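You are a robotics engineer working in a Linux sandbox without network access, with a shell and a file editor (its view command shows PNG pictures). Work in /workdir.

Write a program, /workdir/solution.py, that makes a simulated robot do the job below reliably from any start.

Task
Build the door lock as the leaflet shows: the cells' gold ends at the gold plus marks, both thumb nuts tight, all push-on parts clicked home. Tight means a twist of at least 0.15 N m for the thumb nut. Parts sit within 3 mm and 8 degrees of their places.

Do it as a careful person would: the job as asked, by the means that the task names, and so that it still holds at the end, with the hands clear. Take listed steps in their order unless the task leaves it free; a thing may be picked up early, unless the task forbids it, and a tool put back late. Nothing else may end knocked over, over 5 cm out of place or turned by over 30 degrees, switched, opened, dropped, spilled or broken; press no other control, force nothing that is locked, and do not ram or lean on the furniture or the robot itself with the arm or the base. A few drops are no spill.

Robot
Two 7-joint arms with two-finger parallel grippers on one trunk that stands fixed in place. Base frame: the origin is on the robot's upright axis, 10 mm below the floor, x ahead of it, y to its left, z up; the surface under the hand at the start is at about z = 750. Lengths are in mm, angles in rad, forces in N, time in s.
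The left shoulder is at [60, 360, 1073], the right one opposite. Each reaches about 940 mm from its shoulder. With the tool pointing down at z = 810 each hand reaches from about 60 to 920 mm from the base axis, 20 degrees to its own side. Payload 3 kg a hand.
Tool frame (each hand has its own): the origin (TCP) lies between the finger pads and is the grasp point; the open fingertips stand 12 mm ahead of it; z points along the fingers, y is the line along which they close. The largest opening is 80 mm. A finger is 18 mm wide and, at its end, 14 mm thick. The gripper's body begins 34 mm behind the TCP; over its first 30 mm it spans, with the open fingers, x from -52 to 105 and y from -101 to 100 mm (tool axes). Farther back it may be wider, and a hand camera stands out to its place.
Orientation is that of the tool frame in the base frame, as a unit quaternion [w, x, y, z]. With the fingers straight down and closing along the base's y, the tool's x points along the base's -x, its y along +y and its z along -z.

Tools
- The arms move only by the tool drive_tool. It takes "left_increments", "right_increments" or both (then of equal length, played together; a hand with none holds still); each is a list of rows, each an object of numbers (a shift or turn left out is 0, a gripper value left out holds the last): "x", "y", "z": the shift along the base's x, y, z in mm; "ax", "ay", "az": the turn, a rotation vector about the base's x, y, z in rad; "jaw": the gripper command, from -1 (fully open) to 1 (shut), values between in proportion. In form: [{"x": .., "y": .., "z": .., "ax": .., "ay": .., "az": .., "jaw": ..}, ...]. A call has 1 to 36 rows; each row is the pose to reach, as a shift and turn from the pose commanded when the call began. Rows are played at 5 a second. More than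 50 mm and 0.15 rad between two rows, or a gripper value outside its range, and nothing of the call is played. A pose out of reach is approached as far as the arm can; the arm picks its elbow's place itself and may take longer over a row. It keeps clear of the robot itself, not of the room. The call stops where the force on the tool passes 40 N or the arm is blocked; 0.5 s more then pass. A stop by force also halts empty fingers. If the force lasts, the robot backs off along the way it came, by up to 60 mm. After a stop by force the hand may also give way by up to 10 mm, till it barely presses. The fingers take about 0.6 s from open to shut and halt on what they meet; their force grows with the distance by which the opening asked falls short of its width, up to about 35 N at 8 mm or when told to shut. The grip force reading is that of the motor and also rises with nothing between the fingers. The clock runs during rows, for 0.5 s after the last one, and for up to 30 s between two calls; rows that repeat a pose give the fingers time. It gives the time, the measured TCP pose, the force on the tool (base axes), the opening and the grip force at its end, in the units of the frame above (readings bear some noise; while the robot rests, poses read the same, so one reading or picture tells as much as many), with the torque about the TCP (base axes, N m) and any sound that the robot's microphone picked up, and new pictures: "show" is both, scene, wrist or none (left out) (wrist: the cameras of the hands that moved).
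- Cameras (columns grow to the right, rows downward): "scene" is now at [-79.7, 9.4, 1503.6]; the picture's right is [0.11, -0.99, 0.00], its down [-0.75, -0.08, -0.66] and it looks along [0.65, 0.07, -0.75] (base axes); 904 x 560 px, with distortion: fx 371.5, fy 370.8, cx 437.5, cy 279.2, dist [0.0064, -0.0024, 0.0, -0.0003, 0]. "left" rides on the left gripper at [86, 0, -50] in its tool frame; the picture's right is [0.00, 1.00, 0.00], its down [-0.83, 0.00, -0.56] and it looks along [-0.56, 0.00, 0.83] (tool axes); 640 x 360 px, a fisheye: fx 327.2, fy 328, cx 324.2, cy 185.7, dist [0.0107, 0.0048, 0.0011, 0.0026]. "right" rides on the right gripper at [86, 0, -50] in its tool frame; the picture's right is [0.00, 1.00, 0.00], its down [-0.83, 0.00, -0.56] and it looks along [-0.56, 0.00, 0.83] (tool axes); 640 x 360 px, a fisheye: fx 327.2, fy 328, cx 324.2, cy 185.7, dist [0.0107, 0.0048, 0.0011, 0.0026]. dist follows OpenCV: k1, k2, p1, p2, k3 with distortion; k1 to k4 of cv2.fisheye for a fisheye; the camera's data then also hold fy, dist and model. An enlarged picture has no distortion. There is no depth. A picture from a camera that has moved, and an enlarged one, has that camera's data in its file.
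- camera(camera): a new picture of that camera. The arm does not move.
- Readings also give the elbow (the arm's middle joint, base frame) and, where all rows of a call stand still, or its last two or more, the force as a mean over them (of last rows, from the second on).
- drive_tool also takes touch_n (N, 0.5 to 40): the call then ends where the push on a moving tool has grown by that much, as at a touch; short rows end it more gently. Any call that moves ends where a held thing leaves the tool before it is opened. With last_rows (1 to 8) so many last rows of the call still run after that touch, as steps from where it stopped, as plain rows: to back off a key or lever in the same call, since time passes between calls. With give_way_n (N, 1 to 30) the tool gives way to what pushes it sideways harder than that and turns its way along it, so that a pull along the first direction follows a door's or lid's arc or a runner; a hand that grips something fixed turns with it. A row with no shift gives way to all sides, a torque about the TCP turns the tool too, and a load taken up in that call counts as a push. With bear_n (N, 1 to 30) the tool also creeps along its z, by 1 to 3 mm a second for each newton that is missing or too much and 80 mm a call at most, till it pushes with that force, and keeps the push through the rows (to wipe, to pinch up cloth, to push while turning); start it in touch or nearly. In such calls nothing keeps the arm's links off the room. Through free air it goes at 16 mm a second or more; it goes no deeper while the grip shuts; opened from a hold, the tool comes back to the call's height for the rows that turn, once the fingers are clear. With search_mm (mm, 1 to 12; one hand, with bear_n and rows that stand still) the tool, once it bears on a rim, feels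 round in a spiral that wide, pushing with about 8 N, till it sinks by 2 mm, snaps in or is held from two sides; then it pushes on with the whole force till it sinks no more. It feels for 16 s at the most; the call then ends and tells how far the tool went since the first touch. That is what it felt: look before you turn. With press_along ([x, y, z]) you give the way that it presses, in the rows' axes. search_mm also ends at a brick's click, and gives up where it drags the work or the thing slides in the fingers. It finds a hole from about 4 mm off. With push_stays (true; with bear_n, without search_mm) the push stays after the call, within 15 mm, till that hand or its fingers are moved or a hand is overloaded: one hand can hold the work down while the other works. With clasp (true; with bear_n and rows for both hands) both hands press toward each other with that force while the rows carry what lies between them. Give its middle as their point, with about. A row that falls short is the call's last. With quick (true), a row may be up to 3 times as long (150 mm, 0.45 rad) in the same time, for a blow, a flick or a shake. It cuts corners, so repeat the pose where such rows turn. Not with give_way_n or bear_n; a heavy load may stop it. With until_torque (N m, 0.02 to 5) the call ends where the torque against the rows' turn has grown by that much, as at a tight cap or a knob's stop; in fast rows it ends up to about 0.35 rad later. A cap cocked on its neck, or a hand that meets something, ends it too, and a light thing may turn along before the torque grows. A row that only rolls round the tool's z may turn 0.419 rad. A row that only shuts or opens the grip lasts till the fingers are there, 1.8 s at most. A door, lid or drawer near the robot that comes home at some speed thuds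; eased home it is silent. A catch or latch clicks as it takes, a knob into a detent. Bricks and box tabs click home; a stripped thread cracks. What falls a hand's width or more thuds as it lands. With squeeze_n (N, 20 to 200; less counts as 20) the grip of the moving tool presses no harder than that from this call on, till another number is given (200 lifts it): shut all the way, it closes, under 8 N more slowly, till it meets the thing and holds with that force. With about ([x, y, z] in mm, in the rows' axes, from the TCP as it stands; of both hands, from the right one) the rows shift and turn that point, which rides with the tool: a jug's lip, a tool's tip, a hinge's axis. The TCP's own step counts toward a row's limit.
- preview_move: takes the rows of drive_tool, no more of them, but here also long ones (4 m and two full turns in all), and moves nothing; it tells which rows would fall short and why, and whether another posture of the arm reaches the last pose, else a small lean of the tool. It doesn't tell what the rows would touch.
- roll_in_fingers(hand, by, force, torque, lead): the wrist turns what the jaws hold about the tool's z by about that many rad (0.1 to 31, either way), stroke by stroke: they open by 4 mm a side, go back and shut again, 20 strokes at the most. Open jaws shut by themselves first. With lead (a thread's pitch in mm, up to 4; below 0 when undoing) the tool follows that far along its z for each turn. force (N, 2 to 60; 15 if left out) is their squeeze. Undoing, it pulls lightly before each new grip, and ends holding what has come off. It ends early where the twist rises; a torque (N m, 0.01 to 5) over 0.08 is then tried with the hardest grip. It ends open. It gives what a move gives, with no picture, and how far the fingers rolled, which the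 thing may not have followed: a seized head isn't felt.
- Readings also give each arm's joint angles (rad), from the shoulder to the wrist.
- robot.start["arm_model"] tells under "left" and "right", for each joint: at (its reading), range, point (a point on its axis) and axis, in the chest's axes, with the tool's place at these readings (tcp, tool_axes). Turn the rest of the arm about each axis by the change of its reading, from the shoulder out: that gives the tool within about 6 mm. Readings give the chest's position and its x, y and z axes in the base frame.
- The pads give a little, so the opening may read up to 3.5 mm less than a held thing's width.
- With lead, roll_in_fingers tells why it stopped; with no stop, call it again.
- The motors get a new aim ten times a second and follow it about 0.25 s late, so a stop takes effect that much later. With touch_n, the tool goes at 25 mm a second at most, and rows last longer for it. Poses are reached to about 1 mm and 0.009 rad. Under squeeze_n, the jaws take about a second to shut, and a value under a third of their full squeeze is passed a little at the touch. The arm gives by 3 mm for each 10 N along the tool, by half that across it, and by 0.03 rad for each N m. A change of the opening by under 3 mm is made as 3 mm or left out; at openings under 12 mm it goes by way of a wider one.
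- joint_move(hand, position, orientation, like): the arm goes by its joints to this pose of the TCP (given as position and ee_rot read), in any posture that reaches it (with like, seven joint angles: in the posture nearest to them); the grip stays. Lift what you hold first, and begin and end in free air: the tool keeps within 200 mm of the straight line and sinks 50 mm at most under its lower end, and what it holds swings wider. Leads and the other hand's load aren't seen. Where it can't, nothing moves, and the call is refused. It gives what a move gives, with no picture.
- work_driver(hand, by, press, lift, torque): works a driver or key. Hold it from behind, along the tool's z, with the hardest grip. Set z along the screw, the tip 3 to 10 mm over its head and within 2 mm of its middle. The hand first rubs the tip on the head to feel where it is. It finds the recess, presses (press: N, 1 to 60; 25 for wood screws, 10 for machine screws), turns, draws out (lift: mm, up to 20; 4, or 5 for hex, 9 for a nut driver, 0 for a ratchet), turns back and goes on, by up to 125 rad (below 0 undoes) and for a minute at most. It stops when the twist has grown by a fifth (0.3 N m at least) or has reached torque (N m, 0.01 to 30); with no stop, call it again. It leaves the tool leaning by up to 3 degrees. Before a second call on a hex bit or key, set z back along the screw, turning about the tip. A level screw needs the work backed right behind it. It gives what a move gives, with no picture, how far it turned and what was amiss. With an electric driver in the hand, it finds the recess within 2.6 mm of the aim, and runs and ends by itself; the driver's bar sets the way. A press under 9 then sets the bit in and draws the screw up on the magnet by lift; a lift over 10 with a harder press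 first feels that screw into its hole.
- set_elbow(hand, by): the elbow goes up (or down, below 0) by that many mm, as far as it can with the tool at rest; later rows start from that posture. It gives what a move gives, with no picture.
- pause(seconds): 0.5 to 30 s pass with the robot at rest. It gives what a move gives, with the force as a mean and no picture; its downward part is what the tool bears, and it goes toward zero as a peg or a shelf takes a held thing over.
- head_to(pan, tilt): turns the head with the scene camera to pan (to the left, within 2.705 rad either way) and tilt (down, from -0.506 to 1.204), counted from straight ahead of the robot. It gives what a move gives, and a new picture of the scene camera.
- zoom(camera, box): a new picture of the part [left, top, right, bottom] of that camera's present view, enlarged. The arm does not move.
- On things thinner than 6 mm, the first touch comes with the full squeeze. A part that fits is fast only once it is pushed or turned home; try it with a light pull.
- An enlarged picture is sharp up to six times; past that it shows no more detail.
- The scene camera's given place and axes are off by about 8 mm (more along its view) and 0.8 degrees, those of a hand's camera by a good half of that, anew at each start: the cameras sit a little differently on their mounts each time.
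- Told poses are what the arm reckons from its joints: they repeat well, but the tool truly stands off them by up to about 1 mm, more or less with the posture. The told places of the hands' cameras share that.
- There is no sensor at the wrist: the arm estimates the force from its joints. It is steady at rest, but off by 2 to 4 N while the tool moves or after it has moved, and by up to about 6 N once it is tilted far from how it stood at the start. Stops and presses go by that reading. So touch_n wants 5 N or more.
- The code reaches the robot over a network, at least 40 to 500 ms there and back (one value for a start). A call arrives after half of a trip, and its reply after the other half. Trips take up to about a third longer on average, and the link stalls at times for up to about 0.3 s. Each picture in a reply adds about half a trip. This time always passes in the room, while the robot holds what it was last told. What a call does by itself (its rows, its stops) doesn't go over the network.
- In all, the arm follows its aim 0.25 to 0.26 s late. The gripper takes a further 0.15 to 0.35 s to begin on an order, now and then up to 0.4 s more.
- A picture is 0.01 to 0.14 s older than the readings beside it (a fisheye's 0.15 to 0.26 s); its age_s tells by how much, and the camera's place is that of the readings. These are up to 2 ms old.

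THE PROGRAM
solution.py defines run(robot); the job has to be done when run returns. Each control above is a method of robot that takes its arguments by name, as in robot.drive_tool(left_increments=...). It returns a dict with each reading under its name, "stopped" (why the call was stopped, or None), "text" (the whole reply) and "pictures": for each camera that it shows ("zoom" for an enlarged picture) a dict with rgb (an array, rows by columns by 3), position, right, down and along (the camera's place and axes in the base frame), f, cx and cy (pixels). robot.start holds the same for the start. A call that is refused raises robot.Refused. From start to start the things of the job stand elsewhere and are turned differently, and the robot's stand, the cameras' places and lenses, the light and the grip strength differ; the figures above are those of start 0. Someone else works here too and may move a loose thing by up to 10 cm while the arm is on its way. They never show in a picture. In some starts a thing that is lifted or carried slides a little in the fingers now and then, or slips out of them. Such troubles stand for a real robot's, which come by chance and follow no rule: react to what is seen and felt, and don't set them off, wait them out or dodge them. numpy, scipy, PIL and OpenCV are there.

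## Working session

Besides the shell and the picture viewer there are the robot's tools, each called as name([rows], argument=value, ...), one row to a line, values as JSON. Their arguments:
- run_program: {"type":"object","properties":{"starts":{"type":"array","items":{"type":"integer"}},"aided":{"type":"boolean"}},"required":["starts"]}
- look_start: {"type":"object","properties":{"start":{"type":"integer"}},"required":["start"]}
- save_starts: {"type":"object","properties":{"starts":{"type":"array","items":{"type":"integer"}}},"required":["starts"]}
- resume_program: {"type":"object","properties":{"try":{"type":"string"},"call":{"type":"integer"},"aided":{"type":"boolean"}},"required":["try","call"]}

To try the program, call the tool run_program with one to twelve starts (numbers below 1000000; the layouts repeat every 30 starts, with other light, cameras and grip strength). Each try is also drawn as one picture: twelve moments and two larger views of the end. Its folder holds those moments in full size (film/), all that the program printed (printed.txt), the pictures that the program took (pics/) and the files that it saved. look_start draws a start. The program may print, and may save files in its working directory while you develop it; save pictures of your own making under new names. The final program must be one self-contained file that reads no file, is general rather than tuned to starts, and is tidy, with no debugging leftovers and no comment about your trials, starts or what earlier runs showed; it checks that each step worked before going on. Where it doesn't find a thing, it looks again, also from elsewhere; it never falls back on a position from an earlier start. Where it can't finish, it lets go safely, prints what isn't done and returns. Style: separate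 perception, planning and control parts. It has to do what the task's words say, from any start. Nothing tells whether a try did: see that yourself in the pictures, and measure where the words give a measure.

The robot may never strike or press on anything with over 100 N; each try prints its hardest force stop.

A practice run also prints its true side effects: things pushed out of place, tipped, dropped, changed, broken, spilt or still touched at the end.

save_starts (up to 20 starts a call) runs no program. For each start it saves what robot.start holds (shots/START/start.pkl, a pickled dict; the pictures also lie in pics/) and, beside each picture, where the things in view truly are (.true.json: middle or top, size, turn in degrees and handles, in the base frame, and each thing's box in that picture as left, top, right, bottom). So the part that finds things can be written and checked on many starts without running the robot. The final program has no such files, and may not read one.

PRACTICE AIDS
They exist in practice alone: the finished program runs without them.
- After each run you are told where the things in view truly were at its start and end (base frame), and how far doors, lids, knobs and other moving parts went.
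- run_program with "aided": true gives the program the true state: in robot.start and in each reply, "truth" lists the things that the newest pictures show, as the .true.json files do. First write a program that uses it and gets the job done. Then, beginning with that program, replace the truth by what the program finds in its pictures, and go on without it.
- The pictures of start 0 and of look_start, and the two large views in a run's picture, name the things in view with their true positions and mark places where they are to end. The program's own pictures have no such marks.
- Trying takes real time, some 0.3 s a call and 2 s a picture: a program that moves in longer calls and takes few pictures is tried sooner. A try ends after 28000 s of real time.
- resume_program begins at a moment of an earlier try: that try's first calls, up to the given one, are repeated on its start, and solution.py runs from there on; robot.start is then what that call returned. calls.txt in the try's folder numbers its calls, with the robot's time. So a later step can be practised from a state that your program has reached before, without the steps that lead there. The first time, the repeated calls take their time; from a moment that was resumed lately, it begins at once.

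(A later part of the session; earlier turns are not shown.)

run_program(starts=[1,2,3,4,5,6,7,8,9,10,11,12])

```text
start 1: the program ran to its end; ended at 848 s after 455 calls; force stops 0; side effects: none; picture: runs/028_start1/film.png
truly, at the start (base frame, mm): door lock case middle [714.0, -107.0, 755.0], turned -4.0 degrees; steel deadbolt middle [578.0, 33.0, 745.0], turned -177.0 degrees; black spindle gear middle [453.0, -82.0, 754.0], turned -76.0 degrees; white drive gear middle [792.0, 28.0, 745.0], turned 83.0 degrees; yellow worm gear middle [689.0, 357.0, 745.0], turned -34.0 degrees; green circuit board middle [736.0, 282.0, 742.0], turned -145.0 degrees; gear cover middle [850.0, 166.0, 748.0], turned 13.0 degrees; penlight cell middle [641.0, -210.0, 747.0], turned -91.0 degrees; penlight cell middle [641.0, -244.0, 747.0], turned -91.0 degrees; penlight cell middle [640.0, -278.0, 747.0], turned -91.0 degrees; penlight cell middle [640.0, -312.0, 747.0], turned -91.0 degrees; small motor middle [648.0, 130.0, 743.0], turned 139.0 degrees; red heat sensor middle [835.0, 280.0, 742.0], turned 62.0 degrees; thumb nut middle [499.0, -308.0, 742.0], turned 139.0 degrees; thumb nut middle [582.0, -433.0, 742.0], turned 121.0 degrees; bronze knob middle [583.0, -584.0, 744.0], turned -97.0 degrees
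truly, at the end (base frame, mm): door lock case middle [480.0, 160.0, 755.0], turned -4.0 degrees; steel deadbolt middle [405.0, 200.0, 750.0], turned -4.0 degrees; black spindle gear middle [425.0, 162.0, 759.0], turned -54.0 degrees; white drive gear middle [460.0, 160.0, 750.0], turned 176.0 degrees; yellow worm gear middle [476.0, 141.0, 750.0], turned -14.0 degrees; green circuit board middle [471.0, 196.0, 751.0], turned -4.0 degrees; gear cover middle [441.0, 341.0, 748.0], turned -4.0 degrees; penlight cell middle [641.0, -210.0, 747.0], turned -91.0 degrees; penlight cell middle [641.0, -244.0, 747.0], turned -91.0 degrees; penlight cell middle [640.0, -278.0, 747.0], turned -91.0 degrees; penlight cell middle [640.0, -312.0, 747.0], turned -91.0 degrees; small motor middle [458.0, 123.0, 748.0], turned -3.0 degrees; red heat sensor middle [416.0, 124.0, 749.0], turned 13.0 degrees; thumb nut middle [499.0, -308.0, 742.0], turned 139.0 degrees; thumb nut middle [582.0, -433.0, 742.0], turned 121.0 degrees; bronze knob middle [583.0, -584.0, 744.0], turned -97.0 degrees
#124 Setback in fitting the white gear: the fingers did not close on the white gear as they should
#291 Setback in fitting the gear cover: the case is not where it was
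#317 Setback in fitting the gear cover: the case is not where it was
#343 Setback in fitting the gear cover: the case is not where it was
#369 Setback in fitting the gear cover: the case is not where it was
#396 Setback in fitting the gear cover: the case is not where it was
#422 Setback in fitting the gear cover: the case is not where it was
#448 Setback in fitting the gear cover: the case is not where it was
#455 Not done: gear cover, thumb nut, thumb nut, button, knob, relay, buzzer, cell, cell, cell, cell, battery cover

start 2: the program ran to its end; ended at 1343 s after 828 calls; force stops 1, the hardest at 53 N; side effects: none; picture: runs/028_start2/film.png
truly, at the start (base frame, mm): door lock case middle [731.0, 100.0, 762.0], turned -84.0 degrees; steel deadbolt middle [570.0, 324.0, 752.0], turned 121.0 degrees; black spindle gear middle [861.0, 55.0, 761.0], turned 128.0 degrees; white drive gear middle [560.0, 165.0, 752.0], turned -130.0 degrees; yellow worm gear middle [828.0, 456.0, 752.0], turned 89.0 degrees; green circuit board middle [749.0, 541.0, 748.0], turned 16.0 degrees; gear cover middle [732.0, 363.0, 755.0], turned -106.0 degrees; penlight cell middle [644.0, -72.0, 753.0], turned -66.0 degrees; penlight cell middle [656.0, -101.0, 753.0], turned -66.0 degrees; penlight cell middle [669.0, -129.0, 753.0], turned -66.0 degrees; penlight cell middle [681.0, -158.0, 753.0], turned -66.0 degrees; small motor middle [530.0, 559.0, 750.0], turned 108.0 degrees; red heat sensor middle [561.0, 258.0, 748.0], turned 32.0 degrees; thumb nut middle [499.0, -63.0, 748.0], turned 137.0 degrees; thumb nut middle [560.0, -259.0, 748.0], turned 159.0 degrees; bronze knob middle [610.0, 55.0, 750.0], turned -79.0 degrees
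truly, at the end (base frame, mm): door lock case middle [440.0, 97.0, 762.0], turned -85.0 degrees; steel deadbolt middle [470.0, 181.0, 757.0], turned -85.0 degrees; black spindle gear middle [434.0, 156.0, 766.0], turned 123.0 degrees; white drive gear middle [436.0, 119.0, 757.0], turned -118.0 degrees; yellow worm gear middle [419.0, 99.0, 757.0], turned 39.0 degrees; green circuit board middle [476.0, 112.0, 758.0], turned -85.0 degrees; gear cover middle [437.0, 140.0, 770.0], turned -85.0 degrees; penlight cell middle [422.0, 59.0, 754.0], turned -85.0 degrees; penlight cell middle [425.0, 23.0, 754.0], turned -85.0 degrees; penlight cell middle [426.0, 5.0, 754.0], turned 95.0 degrees; penlight cell middle [423.0, 41.0, 754.0], turned 95.0 degrees; small motor middle [397.0, 114.0, 755.0], turned -85.0 degrees; red heat sensor middle [392.0, 159.0, 756.0], turned -6.0 degrees; thumb nut middle [449.0, 92.0, 779.0], turned 80.0 degrees; thumb nut middle [389.0, 185.0, 779.0], turned 134.0 degrees; bronze knob middle [434.0, 156.0, 782.0], turned -70.0 degrees
#308 Setback in fitting the thumb nut: the thumb nut is not tight
#364 Setback in fitting the thumb nut: the thumb nut is not tight
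#458 Setback in fitting the thumb nut: the thumb nut is not tight
#515 Setback in fitting the thumb nut: the thumb nut is not tight
#828 The door lock is built.

start 3: the program ran to its end; ended at 1253 s after 821 calls; force stops 0; side effects: none; picture: runs/028_start3/film.png
truly, at the start (base frame, mm): door lock case middle [639.0, 54.0, 761.0], turned -170.0 degrees; steel deadbolt middle [807.0, 178.0, 751.0], turned 115.0 degrees; black spindle gear middle [720.0, 517.0, 760.0], turned -140.0 degrees; white drive gear middle [882.0, 178.0, 750.0], turned -112.0 degrees; yellow worm gear middle [710.0, 215.0, 750.0], turned -9.0 degrees; green circuit board middle [622.0, 312.0, 747.0], turned -61.0 degrees; gear cover middle [489.0, 404.0, 753.0], turned 4.0 degrees; penlight cell middle [703.0, -108.0, 752.0], turned -68.0 degrees; penlight cell middle [715.0, -139.0, 752.0], turned -68.0 degrees; penlight cell middle [728.0, -171.0, 752.0], turned -68.0 degrees; penlight cell middle [740.0, -202.0, 752.0], turned -68.0 degrees; small motor middle [816.0, 286.0, 749.0], turned -145.0 degrees; red heat sensor middle [667.0, 384.0, 747.0], turned -92.0 degrees; thumb nut middle [589.0, -128.0, 747.0], turned -178.0 degrees; thumb nut middle [517.0, -169.0, 747.0], turned 39.0 degrees; bronze knob middle [910.0, -144.0, 749.0], turned 166.0 degrees
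truly, at the end (base frame, mm): door lock case middle [561.0, 61.0, 761.0], turned -171.0 degrees; steel deadbolt middle [647.0, 36.0, 756.0], turned -171.0 degrees; black spindle gear middle [619.0, 72.0, 765.0], turned 173.0 degrees; white drive gear middle [582.0, 66.0, 755.0], turned -90.0 degrees; yellow worm gear middle [561.0, 82.0, 755.0], turned -92.0 degrees; green circuit board middle [578.0, 26.0, 756.0], turned -171.0 degrees; gear cover middle [603.0, 68.0, 769.0], turned -172.0 degrees; penlight cell middle [467.0, 70.0, 753.0], turned 9.0 degrees; penlight cell middle [521.0, 78.0, 753.0], turned -171.0 degrees; penlight cell middle [503.0, 76.0, 753.0], turned 9.0 degrees; penlight cell middle [485.0, 73.0, 753.0], turned -172.0 degrees; small motor middle [575.0, 105.0, 754.0], turned -171.0 degrees; red heat sensor middle [619.0, 113.0, 755.0], turned -54.0 degrees; thumb nut middle [645.0, 118.0, 777.0], turned -171.0 degrees; thumb nut middle [556.0, 52.0, 777.0], turned 46.0 degrees; bronze knob middle [619.0, 72.0, 781.0], turned -171.0 degrees
#67 Setback in fitting the deadbolt: the fingers did not close on the deadbolt as they should
#286 Setback in fitting the thumb nut: the thumb nut is not tight
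#613 Setback in fitting the cell: the cell does not show in its seat
#684 Setback in fitting the cell: the cell sits askew
#821 The door lock is built.

start 4: the program ran to its end; ended at 353 s after 226 calls; force stops 0; side effects: dl cam is still touched; picture: runs/028_start4/film.png
truly, at the start (base frame, mm): door lock case middle [603.0, -144.0, 751.0], turned -11.0 degrees; steel deadbolt middle [539.0, -268.0, 740.0], turned -45.0 degrees; black spindle gear middle [874.0, 303.0, 749.0], turned 172.0 degrees; white drive gear middle [518.0, 8.0, 740.0], turned -88.0 degrees; yellow worm gear middle [513.0, 177.0, 740.0], turned -71.0 degrees; green circuit board middle [735.0, -21.0, 737.0], turned 179.0 degrees; gear cover middle [809.0, 75.0, 743.0], turned 87.0 degrees; penlight cell middle [636.0, -273.0, 742.0], turned -90.0 degrees; penlight cell middle [636.0, -304.0, 742.0], turned -90.0 degrees; penlight cell middle [635.0, -335.0, 742.0], turned -90.0 degrees; penlight cell middle [635.0, -366.0, 742.0], turned -90.0 degrees; small motor middle [578.0, 67.0, 738.0], turned -47.0 degrees; red heat sensor middle [540.0, 123.0, 736.0], turned -36.0 degrees; thumb nut middle [460.0, -237.0, 736.0], turned -106.0 degrees; thumb nut middle [393.0, -307.0, 736.0], turned -39.0 degrees; bronze knob middle [573.0, -546.0, 739.0], turned 59.0 degrees
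truly, at the end (base frame, mm): door lock case middle [519.0, -121.0, 751.0], turned -8.0 degrees; steel deadbolt middle [443.0, -71.0, 746.0], turned -8.0 degrees; black spindle gear middle [419.0, 501.0, 1099.0], turned -165.0 degrees; white drive gear middle [497.0, -120.0, 745.0], turned 8.0 degrees; yellow worm gear middle [512.0, -141.0, 745.0], turned -109.0 degrees; green circuit board middle [513.0, -82.0, 746.0], turned -9.0 degrees; gear cover middle [809.0, 75.0, 743.0], turned 87.0 degrees; penlight cell middle [636.0, -273.0, 742.0], turned -90.0 degrees; penlight cell middle [636.0, -304.0, 742.0], turned -90.0 degrees; penlight cell middle [635.0, -335.0, 742.0], turned -90.0 degrees; penlight cell middle [635.0, -366.0, 742.0], turned -90.0 degrees; small motor middle [578.0, 67.0, 738.0], turned -47.0 degrees; red heat sensor middle [540.0, 123.0, 736.0], turned -36.0 degrees; thumb nut middle [460.0, -237.0, 736.0], turned -106.0 degrees; thumb nut middle [393.0, -307.0, 736.0], turned -39.0 degrees; bronze knob middle [573.0, -546.0, 739.0], turned 59.0 degrees
#34 Setback in fitting the circuit board: the right arm was stopped: stopped in row 8 (right hand): the held thing left the tool; the commanded pose is now the measured one
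#66 Setback in fitting the circuit board: the fingers did not close on the circuit board as they should
#170 Setback in fitting the black gear: the black gear slipped out of the fingers
#181 Setback in fitting the black gear: no black gear is in sight
#190 Setback in fitting the black gear: no black gear is in sight
#199 Setback in fitting the black gear: no way was found to bring the black gear to its seat
#208 Setback in fitting the black gear: no black gear is in sight
#217 Setback in fitting the black gear: no black gear is in sight
#226 Setback in fitting the black gear: no way was found to bring the black gear to its seat
#226 Not done: black gear, sensor, motor, gear cover, thumb nut, thumb nut, button, knob, relay, buzzer, cell, cell, cell, cell, battery cover

start 5: the program ran to its end; ended at 1139 s after 595 calls; force stops 0; side effects: none; picture: runs/028_start5/film.png
truly, at the start (base frame, mm): door lock case middle [755.0, -8.0, 770.0], turned -1.0 degrees; steel deadbolt middle [661.0, 185.0, 760.0], turned 134.0 degrees; black spindle gear middle [464.0, 480.0, 769.0], turned 148.0 degrees; white drive gear middle [633.0, 269.0, 759.0], turned 44.0 degrees; yellow worm gear middle [807.0, 169.0, 759.0], turned -114.0 degrees; green circuit board middle [460.0, 106.0, 756.0], turned -85.0 degrees; gear cover middle [816.0, 408.0, 763.0], turned 55.0 degrees; penlight cell middle [720.0, -154.0, 761.0], turned -91.0 degrees; penlight cell middle [719.0, -188.0, 761.0], turned -91.0 degrees; penlight cell middle [719.0, -223.0, 761.0], turned -91.0 degrees; penlight cell middle [718.0, -258.0, 761.0], turned -91.0 degrees; small motor middle [819.0, 109.0, 758.0], turned 149.0 degrees; red heat sensor middle [497.0, 407.0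, 756.0], turned -109.0 degrees; thumb nut middle [493.0, -45.0, 756.0], turned -2.0 degrees; thumb nut middle [482.0, -103.0, 756.0], turned 16.0 degrees; bronze knob middle [548.0, -458.0, 758.0], turned 167.0 degrees
truly, at the end (base frame, mm): door lock case middle [620.0, 18.0, 770.0], turned -31.0 degrees; steel deadbolt middle [568.0, 93.0, 765.0], turned -31.0 degrees; black spindle gear middle [567.0, 47.0, 774.0], turned 87.0 degrees; white drive gear middle [600.0, 27.0, 765.0], turned 18.0 degrees; yellow worm gear middle [605.0, 2.0, 765.0], turned -86.0 degrees; green circuit board middle [628.0, 56.0, 765.0], turned -31.0 degrees; gear cover middle [582.0, 40.0, 778.0], turned -30.0 degrees; penlight cell middle [720.0, -154.0, 761.0], turned -91.0 degrees; penlight cell middle [719.0, -188.0, 761.0], turned -91.0 degrees; penlight cell middle [719.0, -223.0, 761.0], turned -91.0 degrees; penlight cell middle [718.0, -258.0, 761.0], turned -91.0 degrees; small motor middle [580.0, -8.0, 763.0], turned -30.0 degrees; red heat sensor middle [540.0, 14.0, 764.0], turned -67.0 degrees; thumb nut middle [516.0, 27.0, 787.0], turned -171.0 degrees; thumb nut middle [629.0, 22.0, 787.0], turned -141.0 degrees; bronze knob middle [567.0, 47.0, 791.0], turned -149.0 degrees
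#233 Setback in fitting the gear cover: the case is not where it was
#539 Setback in fitting the relay: no way was found to bring the relay to its seat
#550 Setback in fitting the relay: no way was found to bring the relay to its seat
#559 Setback in fitting the relay: no way was found to bring the relay to its seat
#568 Setback in fitting the relay: no way was found to bring the relay to its seat
#577 Setback in fitting the relay: no way was found to bring the relay to its seat
#586 Setback in fitting the relay: no way was found to bring the relay to its seat
#595 Setback in fitting the relay: no way was found to bring the relay to its seat
#595 Not done: relay, buzzer, cell, cell, cell, cell, battery cover

start 6: the program ran to its end; ended at 1069 s after 547 calls; force stops 3, the hardest at 52 N; side effects: none; picture: runs/028_start6/film.png
truly, at the start (base frame, mm): door lock case middle [781.0, 172.0, 756.0], turned 163.0 degrees; steel deadbolt middle [800.0, 519.0, 746.0], turned 40.0 degrees; black spindle gear middle [590.0, -46.0, 755.0], turned -96.0 degrees; white drive gear middle [506.0, 133.0, 745.0], turned -170.0 degrees; yellow worm gear middle [608.0, 432.0, 745.0], turned 147.0 degrees; green circuit board middle [663.0, 618.0, 742.0], turned -116.0 degrees; gear cover middle [792.0, 379.0, 749.0], turned -58.0 degrees; penlight cell middle [753.0, -54.0, 746.0], turned -81.0 degrees; penlight cell middle [758.0, -86.0, 746.0], turned -81.0 degrees; penlight cell middle [763.0, -119.0, 746.0], turned -81.0 degrees; penlight cell middle [768.0, -151.0, 746.0], turned -81.0 degrees; small motor middle [629.0, 364.0, 743.0], turned 1.0 degrees; red heat sensor middle [500.0, 242.0, 742.0], turned -97.0 degrees; thumb nut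 middle [799.0, 13.0, 742.0], turned 120.0 degrees; thumb nut middle [685.0, -53.0, 742.0], turned 158.0 degrees; bronze knob middle [568.0, 122.0, 744.0], turned -112.0 degrees
truly, at the end (base frame, mm): door lock case middle [475.0, -91.0, 756.0], turned 105.0 degrees; steel deadbolt middle [461.0, -183.0, 751.0], turned 105.0 degrees; black spindle gear middle [494.0, -150.0, 760.0], turned -117.0 degrees; white drive gear middle [483.0, -113.0, 751.0], turned -144.0 degrees; yellow worm gear middle [497.0, -89.0, 751.0], turned 110.0 degrees; green circuit board middle [442.0, -113.0, 751.0], turned 105.0 degrees; gear cover middle [487.0, -135.0, 764.0], turned 105.0 degrees; penlight cell middle [753.0, -54.0, 746.0], turned -81.0 degrees; penlight cell middle [758.0, -86.0, 746.0], turned -81.0 degrees; penlight cell middle [763.0, -119.0, 746.0], turned -81.0 degrees; penlight cell middle [768.0, -151.0, 746.0], turned -81.0 degrees; small motor middle [522.0, -101.0, 749.0], turned 105.0 degrees; red heat sensor middle [535.0, -145.0, 750.0], turned 156.0 degrees; thumb nut middle [544.0, -171.0, 773.0], turned 7.0 degrees; thumb nut middle [685.0, -53.0, 742.0], turned 158.0 degrees; bronze knob middle [568.0, 122.0, 744.0], turned -112.0 degrees
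#145 Setback in fitting the sensor: the fingers did not close on the lying sensor as they should
#262 Setback in fitting the gear cover: the left arm was stopped: stopped in row 12 (left hand): the held thing left the tool; the commanded pose is now the measured one
#318 Setback in fitting the thumb nut: the right arm was stopped: stopped in row 14 (right hand): the held thing left the tool; the commanded pose is now the measured one
#339 Setback in fitting the thumb nut: the right arm was stopped: stopped in row 10 (right hand): the held thing left the tool; the commanded pose is now the measured one
#446 Setback in fitting the thumb nut: the thumb nut sits askew
#479 Setback in fitting the thumb nut: the thumb nut is not tight
#500 Setback in fitting the thumb nut: the right arm was stopped: stopped in row 3 (right hand): the force on the tool passed its limit at 40 N (the readings are from after the stop); the commanded pose is now the measured one
#501 Setback in fitting the thumb nut: the right arm was stopped: stopped in row 4 (right hand): the held thing left the tool; the commanded pose is now the measured one
#544 Setback in fitting the thumb nut: the thumb nut sits askew
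#547 Not done: thumb nut, thumb nut, button, knob, relay, buzzer, cell, cell, cell, cell, battery cover

start 7: the program ran to its end; ended at 1426 s after 824 calls; force stops 2, the hardest at 40 N; side effects: none; picture: runs/028_start7/film.png
truly, at the start (base frame, mm): door lock case middle [735.0, 182.0, 756.0], turned 6.0 degrees; steel deadbolt middle [511.0, 246.0, 745.0], turned -22.0 degrees; black spindle gear middle [828.0, 455.0, 755.0], turned 138.0 degrees; white drive gear middle [790.0, 293.0, 745.0], turned -119.0 degrees; yellow worm gear middle [569.0, 133.0, 745.0], turned -54.0 degrees; green circuit board middle [629.0, 559.0, 742.0], turned -98.0 degrees; gear cover middle [684.0, 422.0, 748.0], turned 70.0 degrees; penlight cell middle [750.0, 23.0, 747.0], turned -104.0 degrees; penlight cell middle [743.0, -7.0, 747.0], turned -104.0 degrees; penlight cell middle [735.0, -37.0, 747.0], turned -104.0 degrees; penlight cell middle [727.0, -67.0, 747.0], turned -104.0 degrees; small motor middle [467.0, 582.0, 743.0], turned 155.0 degrees; red heat sensor middle [415.0, 260.0, 742.0], turned 55.0 degrees; thumb nut middle [465.0, 25.0, 742.0], turned 102.0 degrees; thumb nut middle [463.0, -71.0, 742.0], turned -25.0 degrees; bronze knob middle [519.0, 46.0, 744.0], turned 177.0 degrees
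truly, at the end (base frame, mm): door lock case middle [400.0, 120.0, 756.0], turned 73.0 degrees; steel deadbolt middle [340.0, 50.0, 751.0], turned 74.0 degrees; black spindle gear middle [384.0, 61.0, 760.0], turned 113.0 degrees; white drive gear middle [396.0, 97.0, 750.0], turned 139.0 degrees; yellow worm gear middle [420.0, 110.0, 750.0], turned -72.0 degrees; green circuit board middle [361.0, 119.0, 751.0], turned 73.0 degrees; gear cover middle [387.0, 78.0, 764.0], turned 73.0 degrees; penlight cell middle [434.0, 150.0, 748.0], turned 73.0 degrees; penlight cell middle [445.0, 186.0, 748.0], turned 72.0 degrees; penlight cell middle [451.0, 204.0, 748.0], turned -106.0 degrees; penlight cell middle [440.0, 168.0, 748.0], turned -107.0 degrees; small motor middle [435.0, 88.0, 749.0], turned 73.0 degrees; red heat sensor middle [423.0, 43.0, 750.0], turned 40.0 degrees; thumb nut middle [417.0, 16.0, 773.0], turned 67.0 degrees; thumb nut middle [394.0, 128.0, 773.0], turned -48.0 degrees; bronze knob middle [384.0, 61.0, 777.0], turned -169.0 degrees
#37 Setback in fitting the circuit board: the case slipped out of the fingers
#48 Setback in fitting the circuit board: the case is not in sight
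#59 Setback in fitting the circuit board: the case is not where it was
#150 Setback in fitting the white gear: the left arm was stopped: stopped in row 12 (left hand): the held thing left the tool; the commanded pose is now the measured one
#665 Setback in fitting the cell: the cell sits askew
#824 The door lock is built.

start 8: the program ran to its end; ended at 1447 s after 924 calls; force stops 0; side effects: none; picture: runs/028_start8/film.png
truly, at the start (base frame, mm): door lock case middle [688.0, 147.0, 754.0], turned -4.0 degrees; steel deadbolt middle [527.0, 243.0, 743.0], turned 101.0 degrees; black spindle gear middle [688.0, 453.0, 753.0], turned -63.0 degrees; white drive gear middle [851.0, 192.0, 743.0], turned 93.0 degrees; yellow worm gear middle [905.0, 361.0, 743.0], turned -97.0 degrees; green circuit board middle [589.0, 484.0, 740.0], turned 97.0 degrees; gear cover middle [717.0, 318.0, 746.0], turned -96.0 degrees; penlight cell middle [606.0, -98.0, 744.0], turned -82.0 degrees; penlight cell middle [610.0, -129.0, 744.0], turned -82.0 degrees; penlight cell middle [614.0, -160.0, 744.0], turned -82.0 degrees; penlight cell middle [619.0, -190.0, 744.0], turned -82.0 degrees; small motor middle [525.0, 141.0, 741.0], turned -2.0 degrees; red heat sensor middle [864.0, 339.0, 739.0], turned -80.0 degrees; thumb nut middle [497.0, 22.0, 739.0], turned 152.0 degrees; thumb nut middle [495.0, -158.0, 739.0], turned 22.0 degrees; bronze knob middle [720.0, -8.0, 742.0], turned 35.0 degrees
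truly, at the end (base frame, mm): door lock case middle [378.0, -37.0, 754.0], turned 103.0 degrees; steel deadbolt middle [359.0, -130.0, 749.0], turned 102.0 degrees; black spindle gear middle [394.0, -98.0, 758.0], turned -129.0 degrees; white drive gear middle [385.0, -59.0, 748.0], turned 21.0 degrees; yellow worm gear middle [401.0, -36.0, 748.0], turned -133.0 degrees; green circuit board middle [344.0, -58.0, 749.0], turned 102.0 degrees; gear cover middle [389.0, -82.0, 762.0], turned 103.0 degrees; penlight cell middle [381.0, 63.0, 746.0], turned -76.0 degrees; penlight cell middle [390.0, 25.0, 746.0], turned -77.0 degrees; penlight cell middle [393.0, 6.0, 746.0], turned 102.0 degrees; penlight cell middle [385.0, 44.0, 746.0], turned 103.0 degrees; small motor middle [426.0, -49.0, 747.0], turned 103.0 degrees; red heat sensor middle [438.0, -95.0, 748.0], turned -83.0 degrees; thumb nut middle [445.0, -122.0, 772.0], turned 139.0 degrees; thumb nut middle [369.0, -33.0, 772.0], turned 50.0 degrees; bronze knob middle [394.0, -98.0, 775.0], turned 2.0 degrees
#37 Setback in fitting the circuit board: the case slipped out of the fingers
#47 Setback in fitting the circuit board: the case is not in sight
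#56 Setback in fitting the circuit board: the case is not in sight
#67 Setback in fitting the circuit board: the case is not where it was
#108 Setback in fitting the deadbolt: the deadbolt is not where it was
#387 Setback in fitting the thumb nut: the thumb nut is not tight
#429 Setback in fitting the thumb nut: the thumb nut is not tight
#568 Setback in fitting the thumb nut: the thumb nut is not tight
#853 Setback in fitting the cell: the fingers did not close on the cell as they should
#924 The door lock is built.

start 9: the program ran to its end; ended at 155 s after 100 calls; force stops 0; side effects: none; picture: runs/028_start9/film.png
truly, at the start (base frame, mm): door lock case middle [443.0, -41.0, 764.0], turned -141.0 degrees; steel deadbolt middle [899.0, 309.0, 754.0], turned 136.0 degrees; black spindle gear middle [602.0, 135.0, 762.0], turned 2.0 degrees; white drive gear middle [793.0, 47.0, 753.0], turned 118.0 degrees; yellow worm gear middle [780.0, -44.0, 753.0], turned -3.0 degrees; green circuit board middle [595.0, 410.0, 750.0], turned 62.0 degrees; gear cover middle [711.0, 289.0, 756.0], turned 174.0 degrees; penlight cell middle [713.0, -164.0, 755.0], turned -101.0 degrees; penlight cell middle [707.0, -197.0, 755.0], turned -101.0 degrees; penlight cell middle [700.0, -230.0, 755.0], turned -101.0 degrees; penlight cell middle [694.0, -263.0, 755.0], turned -101.0 degrees; small motor middle [511.0, 119.0, 752.0], turned -105.0 degrees; red heat sensor middle [528.0, 223.0, 750.0], turned -37.0 degrees; thumb nut middle [560.0, -171.0, 750.0], turned 174.0 degrees; thumb nut middle [592.0, -268.0, 750.0], turned -48.0 degrees; bronze knob middle [823.0, -170.0, 752.0], turned 145.0 degrees
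truly, at the end (base frame, mm): door lock case middle [443.0, -41.0, 764.0], turned -141.0 degrees; steel deadbolt middle [899.0, 309.0, 754.0], turned 136.0 degrees; black spindle gear middle [602.0, 135.0, 762.0], turned 2.0 degrees; white drive gear middle [793.0, 47.0, 753.0], turned 118.0 degrees; yellow worm gear middle [780.0, -44.0, 753.0], turned -3.0 degrees; green circuit board middle [475.0, -61.0, 759.0], turned -141.0 degrees; gear cover middle [711.0, 289.0, 756.0], turned 174.0 degrees; penlight cell middle [713.0, -164.0, 755.0], turned -101.0 degrees; penlight cell middle [707.0, -197.0, 755.0], turned -101.0 degrees; penlight cell middle [700.0, -230.0, 755.0], turned -101.0 degrees; penlight cell middle [694.0, -263.0, 755.0], turned -101.0 degrees; small motor middle [511.0, 119.0, 752.0], turned -105.0 degrees; red heat sensor middle [528.0, 223.0, 750.0], turned -37.0 degrees; thumb nut middle [560.0, -171.0, 750.0], turned 174.0 degrees; thumb nut middle [592.0, -268.0, 750.0], turned -48.0 degrees; bronze knob middle [823.0, -170.0, 752.0], turned 145.0 degrees
#43 Setback in fitting the deadbolt: no way was found to bring the deadbolt to its seat
#55 Setback in fitting the deadbolt: no way was found to bring the deadbolt to its seat
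#64 Setback in fitting the deadbolt: no way was found to bring the deadbolt to its seat
#73 Setback in fitting the deadbolt: no way was found to bring the deadbolt to its seat
#82 Setback in fitting the deadbolt: no way was found to bring the deadbolt to its seat
#91 Setback in fitting the deadbolt: no way was found to bring the deadbolt to its seat
#100 Setback in fitting the deadbolt: no way was found to bring the deadbolt to its seat
#100 Not done: deadbolt, yellow gear, white gear, black gear, sensor, motor, gear cover, thumb nut, thumb nut, button, knob, relay, buzzer, cell, cell, cell, cell, battery cover

start 10: the program ran to its end; ended at 453 s after 276 calls; force stops 0; side effects: none; picture: runs/028_start10/film.png
truly, at the start (base frame, mm): door lock case middle [845.0, 68.0, 768.0], turned 117.0 degrees; steel deadbolt middle [536.0, 325.0, 757.0], turned 121.0 degrees; black spindle gear middle [686.0, 205.0, 766.0], turned -66.0 degrees; white drive gear middle [538.0, 150.0, 757.0], turned -168.0 degrees; yellow worm gear middle [734.0, 560.0, 757.0], turned 159.0 degrees; green circuit board middle [662.0, 342.0, 754.0], turned -129.0 degrees; gear cover middle [932.0, 422.0, 760.0], turned 140.0 degrees; penlight cell middle [758.0, -104.0, 759.0], turned -96.0 degrees; penlight cell middle [755.0, -135.0, 759.0], turned -96.0 degrees; penlight cell middle [752.0, -166.0, 759.0], turned -96.0 degrees; penlight cell middle [748.0, -197.0, 759.0], turned -96.0 degrees; small motor middle [783.0, 242.0, 756.0], turned 134.0 degrees; red heat sensor middle [626.0, 186.0, 754.0], turned -85.0 degrees; thumb nut middle [566.0, -20.0, 754.0], turned 72.0 degrees; thumb nut middle [584.0, -261.0, 754.0], turned -15.0 degrees;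 bronze knob middle [686.0, 26.0, 756.0], turned 136.0 degrees
truly, at the end (base frame, mm): door lock case middle [443.0, 0.0, 768.0], turned 92.0 degrees; steel deadbolt middle [410.0, -80.0, 762.0], turned 92.0 degrees; black spindle gear middle [447.0, -57.0, 771.0], turned -83.0 degrees; white drive gear middle [446.0, -21.0, 762.0], turned -153.0 degrees; yellow worm gear middle [463.0, -3.0, 762.0], turned 81.0 degrees; green circuit board middle [408.0, -13.0, 763.0], turned 92.0 degrees; gear cover middle [932.0, 422.0, 760.0], turned 140.0 degrees; penlight cell middle [758.0, -104.0, 759.0], turned -96.0 degrees; penlight cell middle [755.0, -135.0, 759.0], turned -96.0 degrees; penlight cell middle [752.0, -166.0, 759.0], turned -96.0 degrees; penlight cell middle [748.0, -197.0, 759.0], turned -96.0 degrees; small motor middle [483.0, -18.0, 761.0], turned 92.0 degrees; red heat sensor middle [486.0, -61.0, 762.0], turned -68.0 degrees; thumb nut middle [566.0, -20.0, 754.0], turned 72.0 degrees; thumb nut middle [584.0, -261.0, 754.0], turned -15.0 degrees; bronze knob middle [686.0, 26.0, 756.0], turned 136.0 degrees
#220 Setback in fitting the gear cover: no way was found to bring the gear cover to its seat
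#231 Setback in fitting the gear cover: no way was found to bring the gear cover to its seat
#240 Setback in fitting the gear cover: no way was found to bring the gear cover to its seat
#249 Setback in fitting the gear cover: no way was found to bring the gear cover to its seat
#258 Setback in fitting the gear cover: no way was found to bring the gear cover to its seat
#267 Setback in fitting the gear cover: no way was found to bring the gear cover to its seat
#276 Setback in fitting the gear cover: no way was found to bring the gear cover to its seat
#276 Not done: gear cover, thumb nut, thumb nut, button, knob, relay, buzzer, cell, cell, cell, cell, battery cover

start 11: the program ran to its end; ended at 405 s after 222 calls; force stops 0; side effects: none; picture: runs/028_start11/film.png
truly, at the start (base frame, mm): door lock case middle [510.0, 67.0, 758.0], turned 26.0 degrees; steel deadbolt middle [524.0, 521.0, 747.0], turned 129.0 degrees; black spindle gear middle [413.0, 244.0, 756.0], turned 112.0 degrees; white drive gear middle [537.0, 380.0, 746.0], turned 116.0 degrees; yellow worm gear middle [718.0, 232.0, 746.0], turned -86.0 degrees; green circuit board middle [725.0, 109.0, 743.0], turned 119.0 degrees; gear cover middle [782.0, 408.0, 750.0], turned -29.0 degrees; penlight cell middle [591.0, -88.0, 748.0], turned -75.0 degrees; penlight cell middle [600.0, -121.0, 748.0], turned -75.0 degrees; penlight cell middle [609.0, -153.0, 748.0], turned -75.0 degrees; penlight cell middle [617.0, -185.0, 748.0], turned -75.0 degrees; small motor middle [534.0, 199.0, 744.0], turned 177.0 degrees; red heat sensor middle [629.0, 319.0, 743.0], turned -64.0 degrees; thumb nut middle [482.0, -68.0, 743.0], turned 8.0 degrees; thumb nut middle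 [398.0, -115.0, 743.0], turned -29.0 degrees; bronze knob middle [729.0, -142.0, 745.0], turned -164.0 degrees
truly, at the end (base frame, mm): door lock case middle [510.0, 67.0, 758.0], turned 26.0 degrees; steel deadbolt middle [415.0, 64.0, 752.0], turned 26.0 degrees; black spindle gear middle [454.0, 38.0, 761.0], turned 77.0 degrees; white drive gear middle [489.0, 55.0, 752.0], turned -23.0 degrees; yellow worm gear middle [515.0, 46.0, 752.0], turned -143.0 degrees; green circuit board middle [482.0, 97.0, 753.0], turned 25.0 degrees; gear cover middle [782.0, 408.0, 750.0], turned -29.0 degrees; penlight cell middle [591.0, -88.0, 748.0], turned -75.0 degrees; penlight cell middle [600.0, -121.0, 748.0], turned -75.0 degrees; penlight cell middle [609.0, -153.0, 748.0], turned -75.0 degrees; penlight cell middle [617.0, -185.0, 748.0], turned -75.0 degrees; small motor middle [577.0, 112.0, 757.0], turned -62.0 degrees; red heat sensor middle [467.0, -3.0, 751.0], turned -46.0 degrees; thumb nut middle [482.0, -68.0, 743.0], turned 8.0 degrees; thumb nut middle [398.0, -115.0, 743.0], turned -29.0 degrees; bronze knob middle [729.0, -142.0, 745.0], turned -164.0 degrees
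#167 Setback in fitting the motor: the left arm was stopped: stopped in row 10 (left hand): the held thing left the tool; the commanded pose is now the measured one
#177 Setback in fitting the motor: no motor is in sight
#186 Setback in fitting the motor: no motor is in sight
#195 Setback in fitting the motor: no motor is in sight
#204 Setback in fitting the motor: no motor is in sight
#213 Setback in fitting the motor: no motor is in sight
#222 Setback in fitting the motor: no motor is in sight
#222 Not done: motor, gear cover, thumb nut, thumb nut, button, knob, relay, buzzer, cell, cell, cell, cell, battery cover

start 12: the program ran to its end; ended at 1445 s after 772 calls; force stops 0; side effects: none; picture: runs/028_start12/film.png
truly, at the start (base frame, mm): door lock case middle [660.0, -58.0, 762.0], turned -88.0 degrees; steel deadbolt middle [530.0, -129.0, 752.0], turned 117.0 degrees; black spindle gear middle [812.0, -64.0, 761.0], turned -166.0 degrees; white drive gear middle [828.0, 8.0, 752.0], turned 65.0 degrees; yellow worm gear middle [626.0, 185.0, 752.0], turned 163.0 degrees; green circuit board middle [652.0, 416.0, 749.0], turned -80.0 degrees; gear cover middle [459.0, 57.0, 755.0], turned -14.0 degrees; penlight cell middle [642.0, -237.0, 753.0], turned -92.0 degrees; penlight cell middle [641.0, -272.0, 753.0], turned -92.0 degrees; penlight cell middle [640.0, -307.0, 753.0], turned -92.0 degrees; penlight cell middle [638.0, -341.0, 753.0], turned -92.0 degrees; small motor middle [741.0, 82.0, 750.0], turned 41.0 degrees; red heat sensor middle [477.0, 241.0, 748.0], turned 6.0 degrees; thumb nut middle [568.0, -67.0, 748.0], turned 88.0 degrees; thumb nut middle [444.0, -173.0, 748.0], turned -96.0 degrees; bronze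 knob middle [649.0, -486.0, 751.0], turned 2.0 degrees
truly, at the end (base frame, mm): door lock case middle [636.0, 60.0, 762.0], turned -59.0 degrees; steel deadbolt middle [626.0, 146.0, 757.0], turned -59.0 degrees; black spindle gear middle [605.0, 108.0, 765.0], turned -154.0 degrees; white drive gear middle [624.0, 77.0, 757.0], turned 105.0 degrees; yellow worm gear middle [617.0, 52.0, 757.0], turned 156.0 degrees; green circuit board middle [661.0, 88.0, 757.0], turned -59.0 degrees; gear cover middle [615.0, 96.0, 769.0], turned -59.0 degrees; penlight cell middle [637.0, 18.0, 754.0], turned -59.0 degrees; penlight cell middle [646.0, 4.0, 754.0], turned 121.0 degrees; penlight cell middle [655.0, -11.0, 754.0], turned -59.0 degrees; penlight cell middle [664.0, -26.0, 754.0], turned 121.0 degrees; small motor middle [592.0, 56.0, 755.0], turned -59.0 degrees; red heat sensor middle [569.0, 92.0, 756.0], turned 17.0 degrees; thumb nut middle [555.0, 113.0, 778.0], turned 49.0 degrees; thumb nut middle [646.0, 59.0, 778.0], turned -118.0 degrees; bronze knob middle [605.0, 108.0, 781.0], turned 49.0 degrees
#435 Setback in fitting the thumb nut: the thumb nut is not tight
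#613 Setback in fitting the cell: the cell does not show in its seat
#772 The door lock is built.
```

```bash
cd /workdir && wc -l src/*.py dev/*.py && ls runs | tail -15
```

```text
   108 src/a_head.py
   229 src/b_shape.py
   214 src/c_parts.py
   254 src/d_view.py
   181 src/e_survey.py
    73 src/f_calib.py
    61 src/g_scene.py
   287 src/h_reach.py
   157 src/m_control.py
   382 src/p_job.py
    34 dev/c1.py
    46 dev/cal0.py
    15 dev/e1.py
    12 dev/e10.py
    13 dev/e11.py
    30 dev/e12.py
    20 dev/e13.py
    20 dev/e14.py
    23 dev/e15.py
    25 dev/e16.py
    28 dev/e17.py
    10 dev/e2.py
     9 dev/e3.py
    22 dev/e4.py
    37 dev/e5.py
    24 dev/e6.py
     8 dev/e7.py
    38 dev/e8.py
    33 dev/e9.py
     8 dev/ed.py
    45 dev/explib.py
    34 dev/lib.py
    54 dev/m_case.py
    27 dev/m_case2.py
    18 dev/m_fing.py
    93 dev/m_parts.py
    49 dev/meas.py
    13 dev/mont.py
    23 dev/ortho.py
    20 dev/r1.py
    26 dev/t_cal.py
    31 dev/t_fit.py
    27 dev/t_plan.py
    22 dev/t_survey.py
    92 dev/trace.py
   150 dev/x1.py
  3125 total
027_start0
027_start1
027_start2
028_start1
028_start10
028_start11
028_start12
028_start2
028_start3
028_start4
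028_start5
028_start6
028_start7
028_start8
028_start9
```

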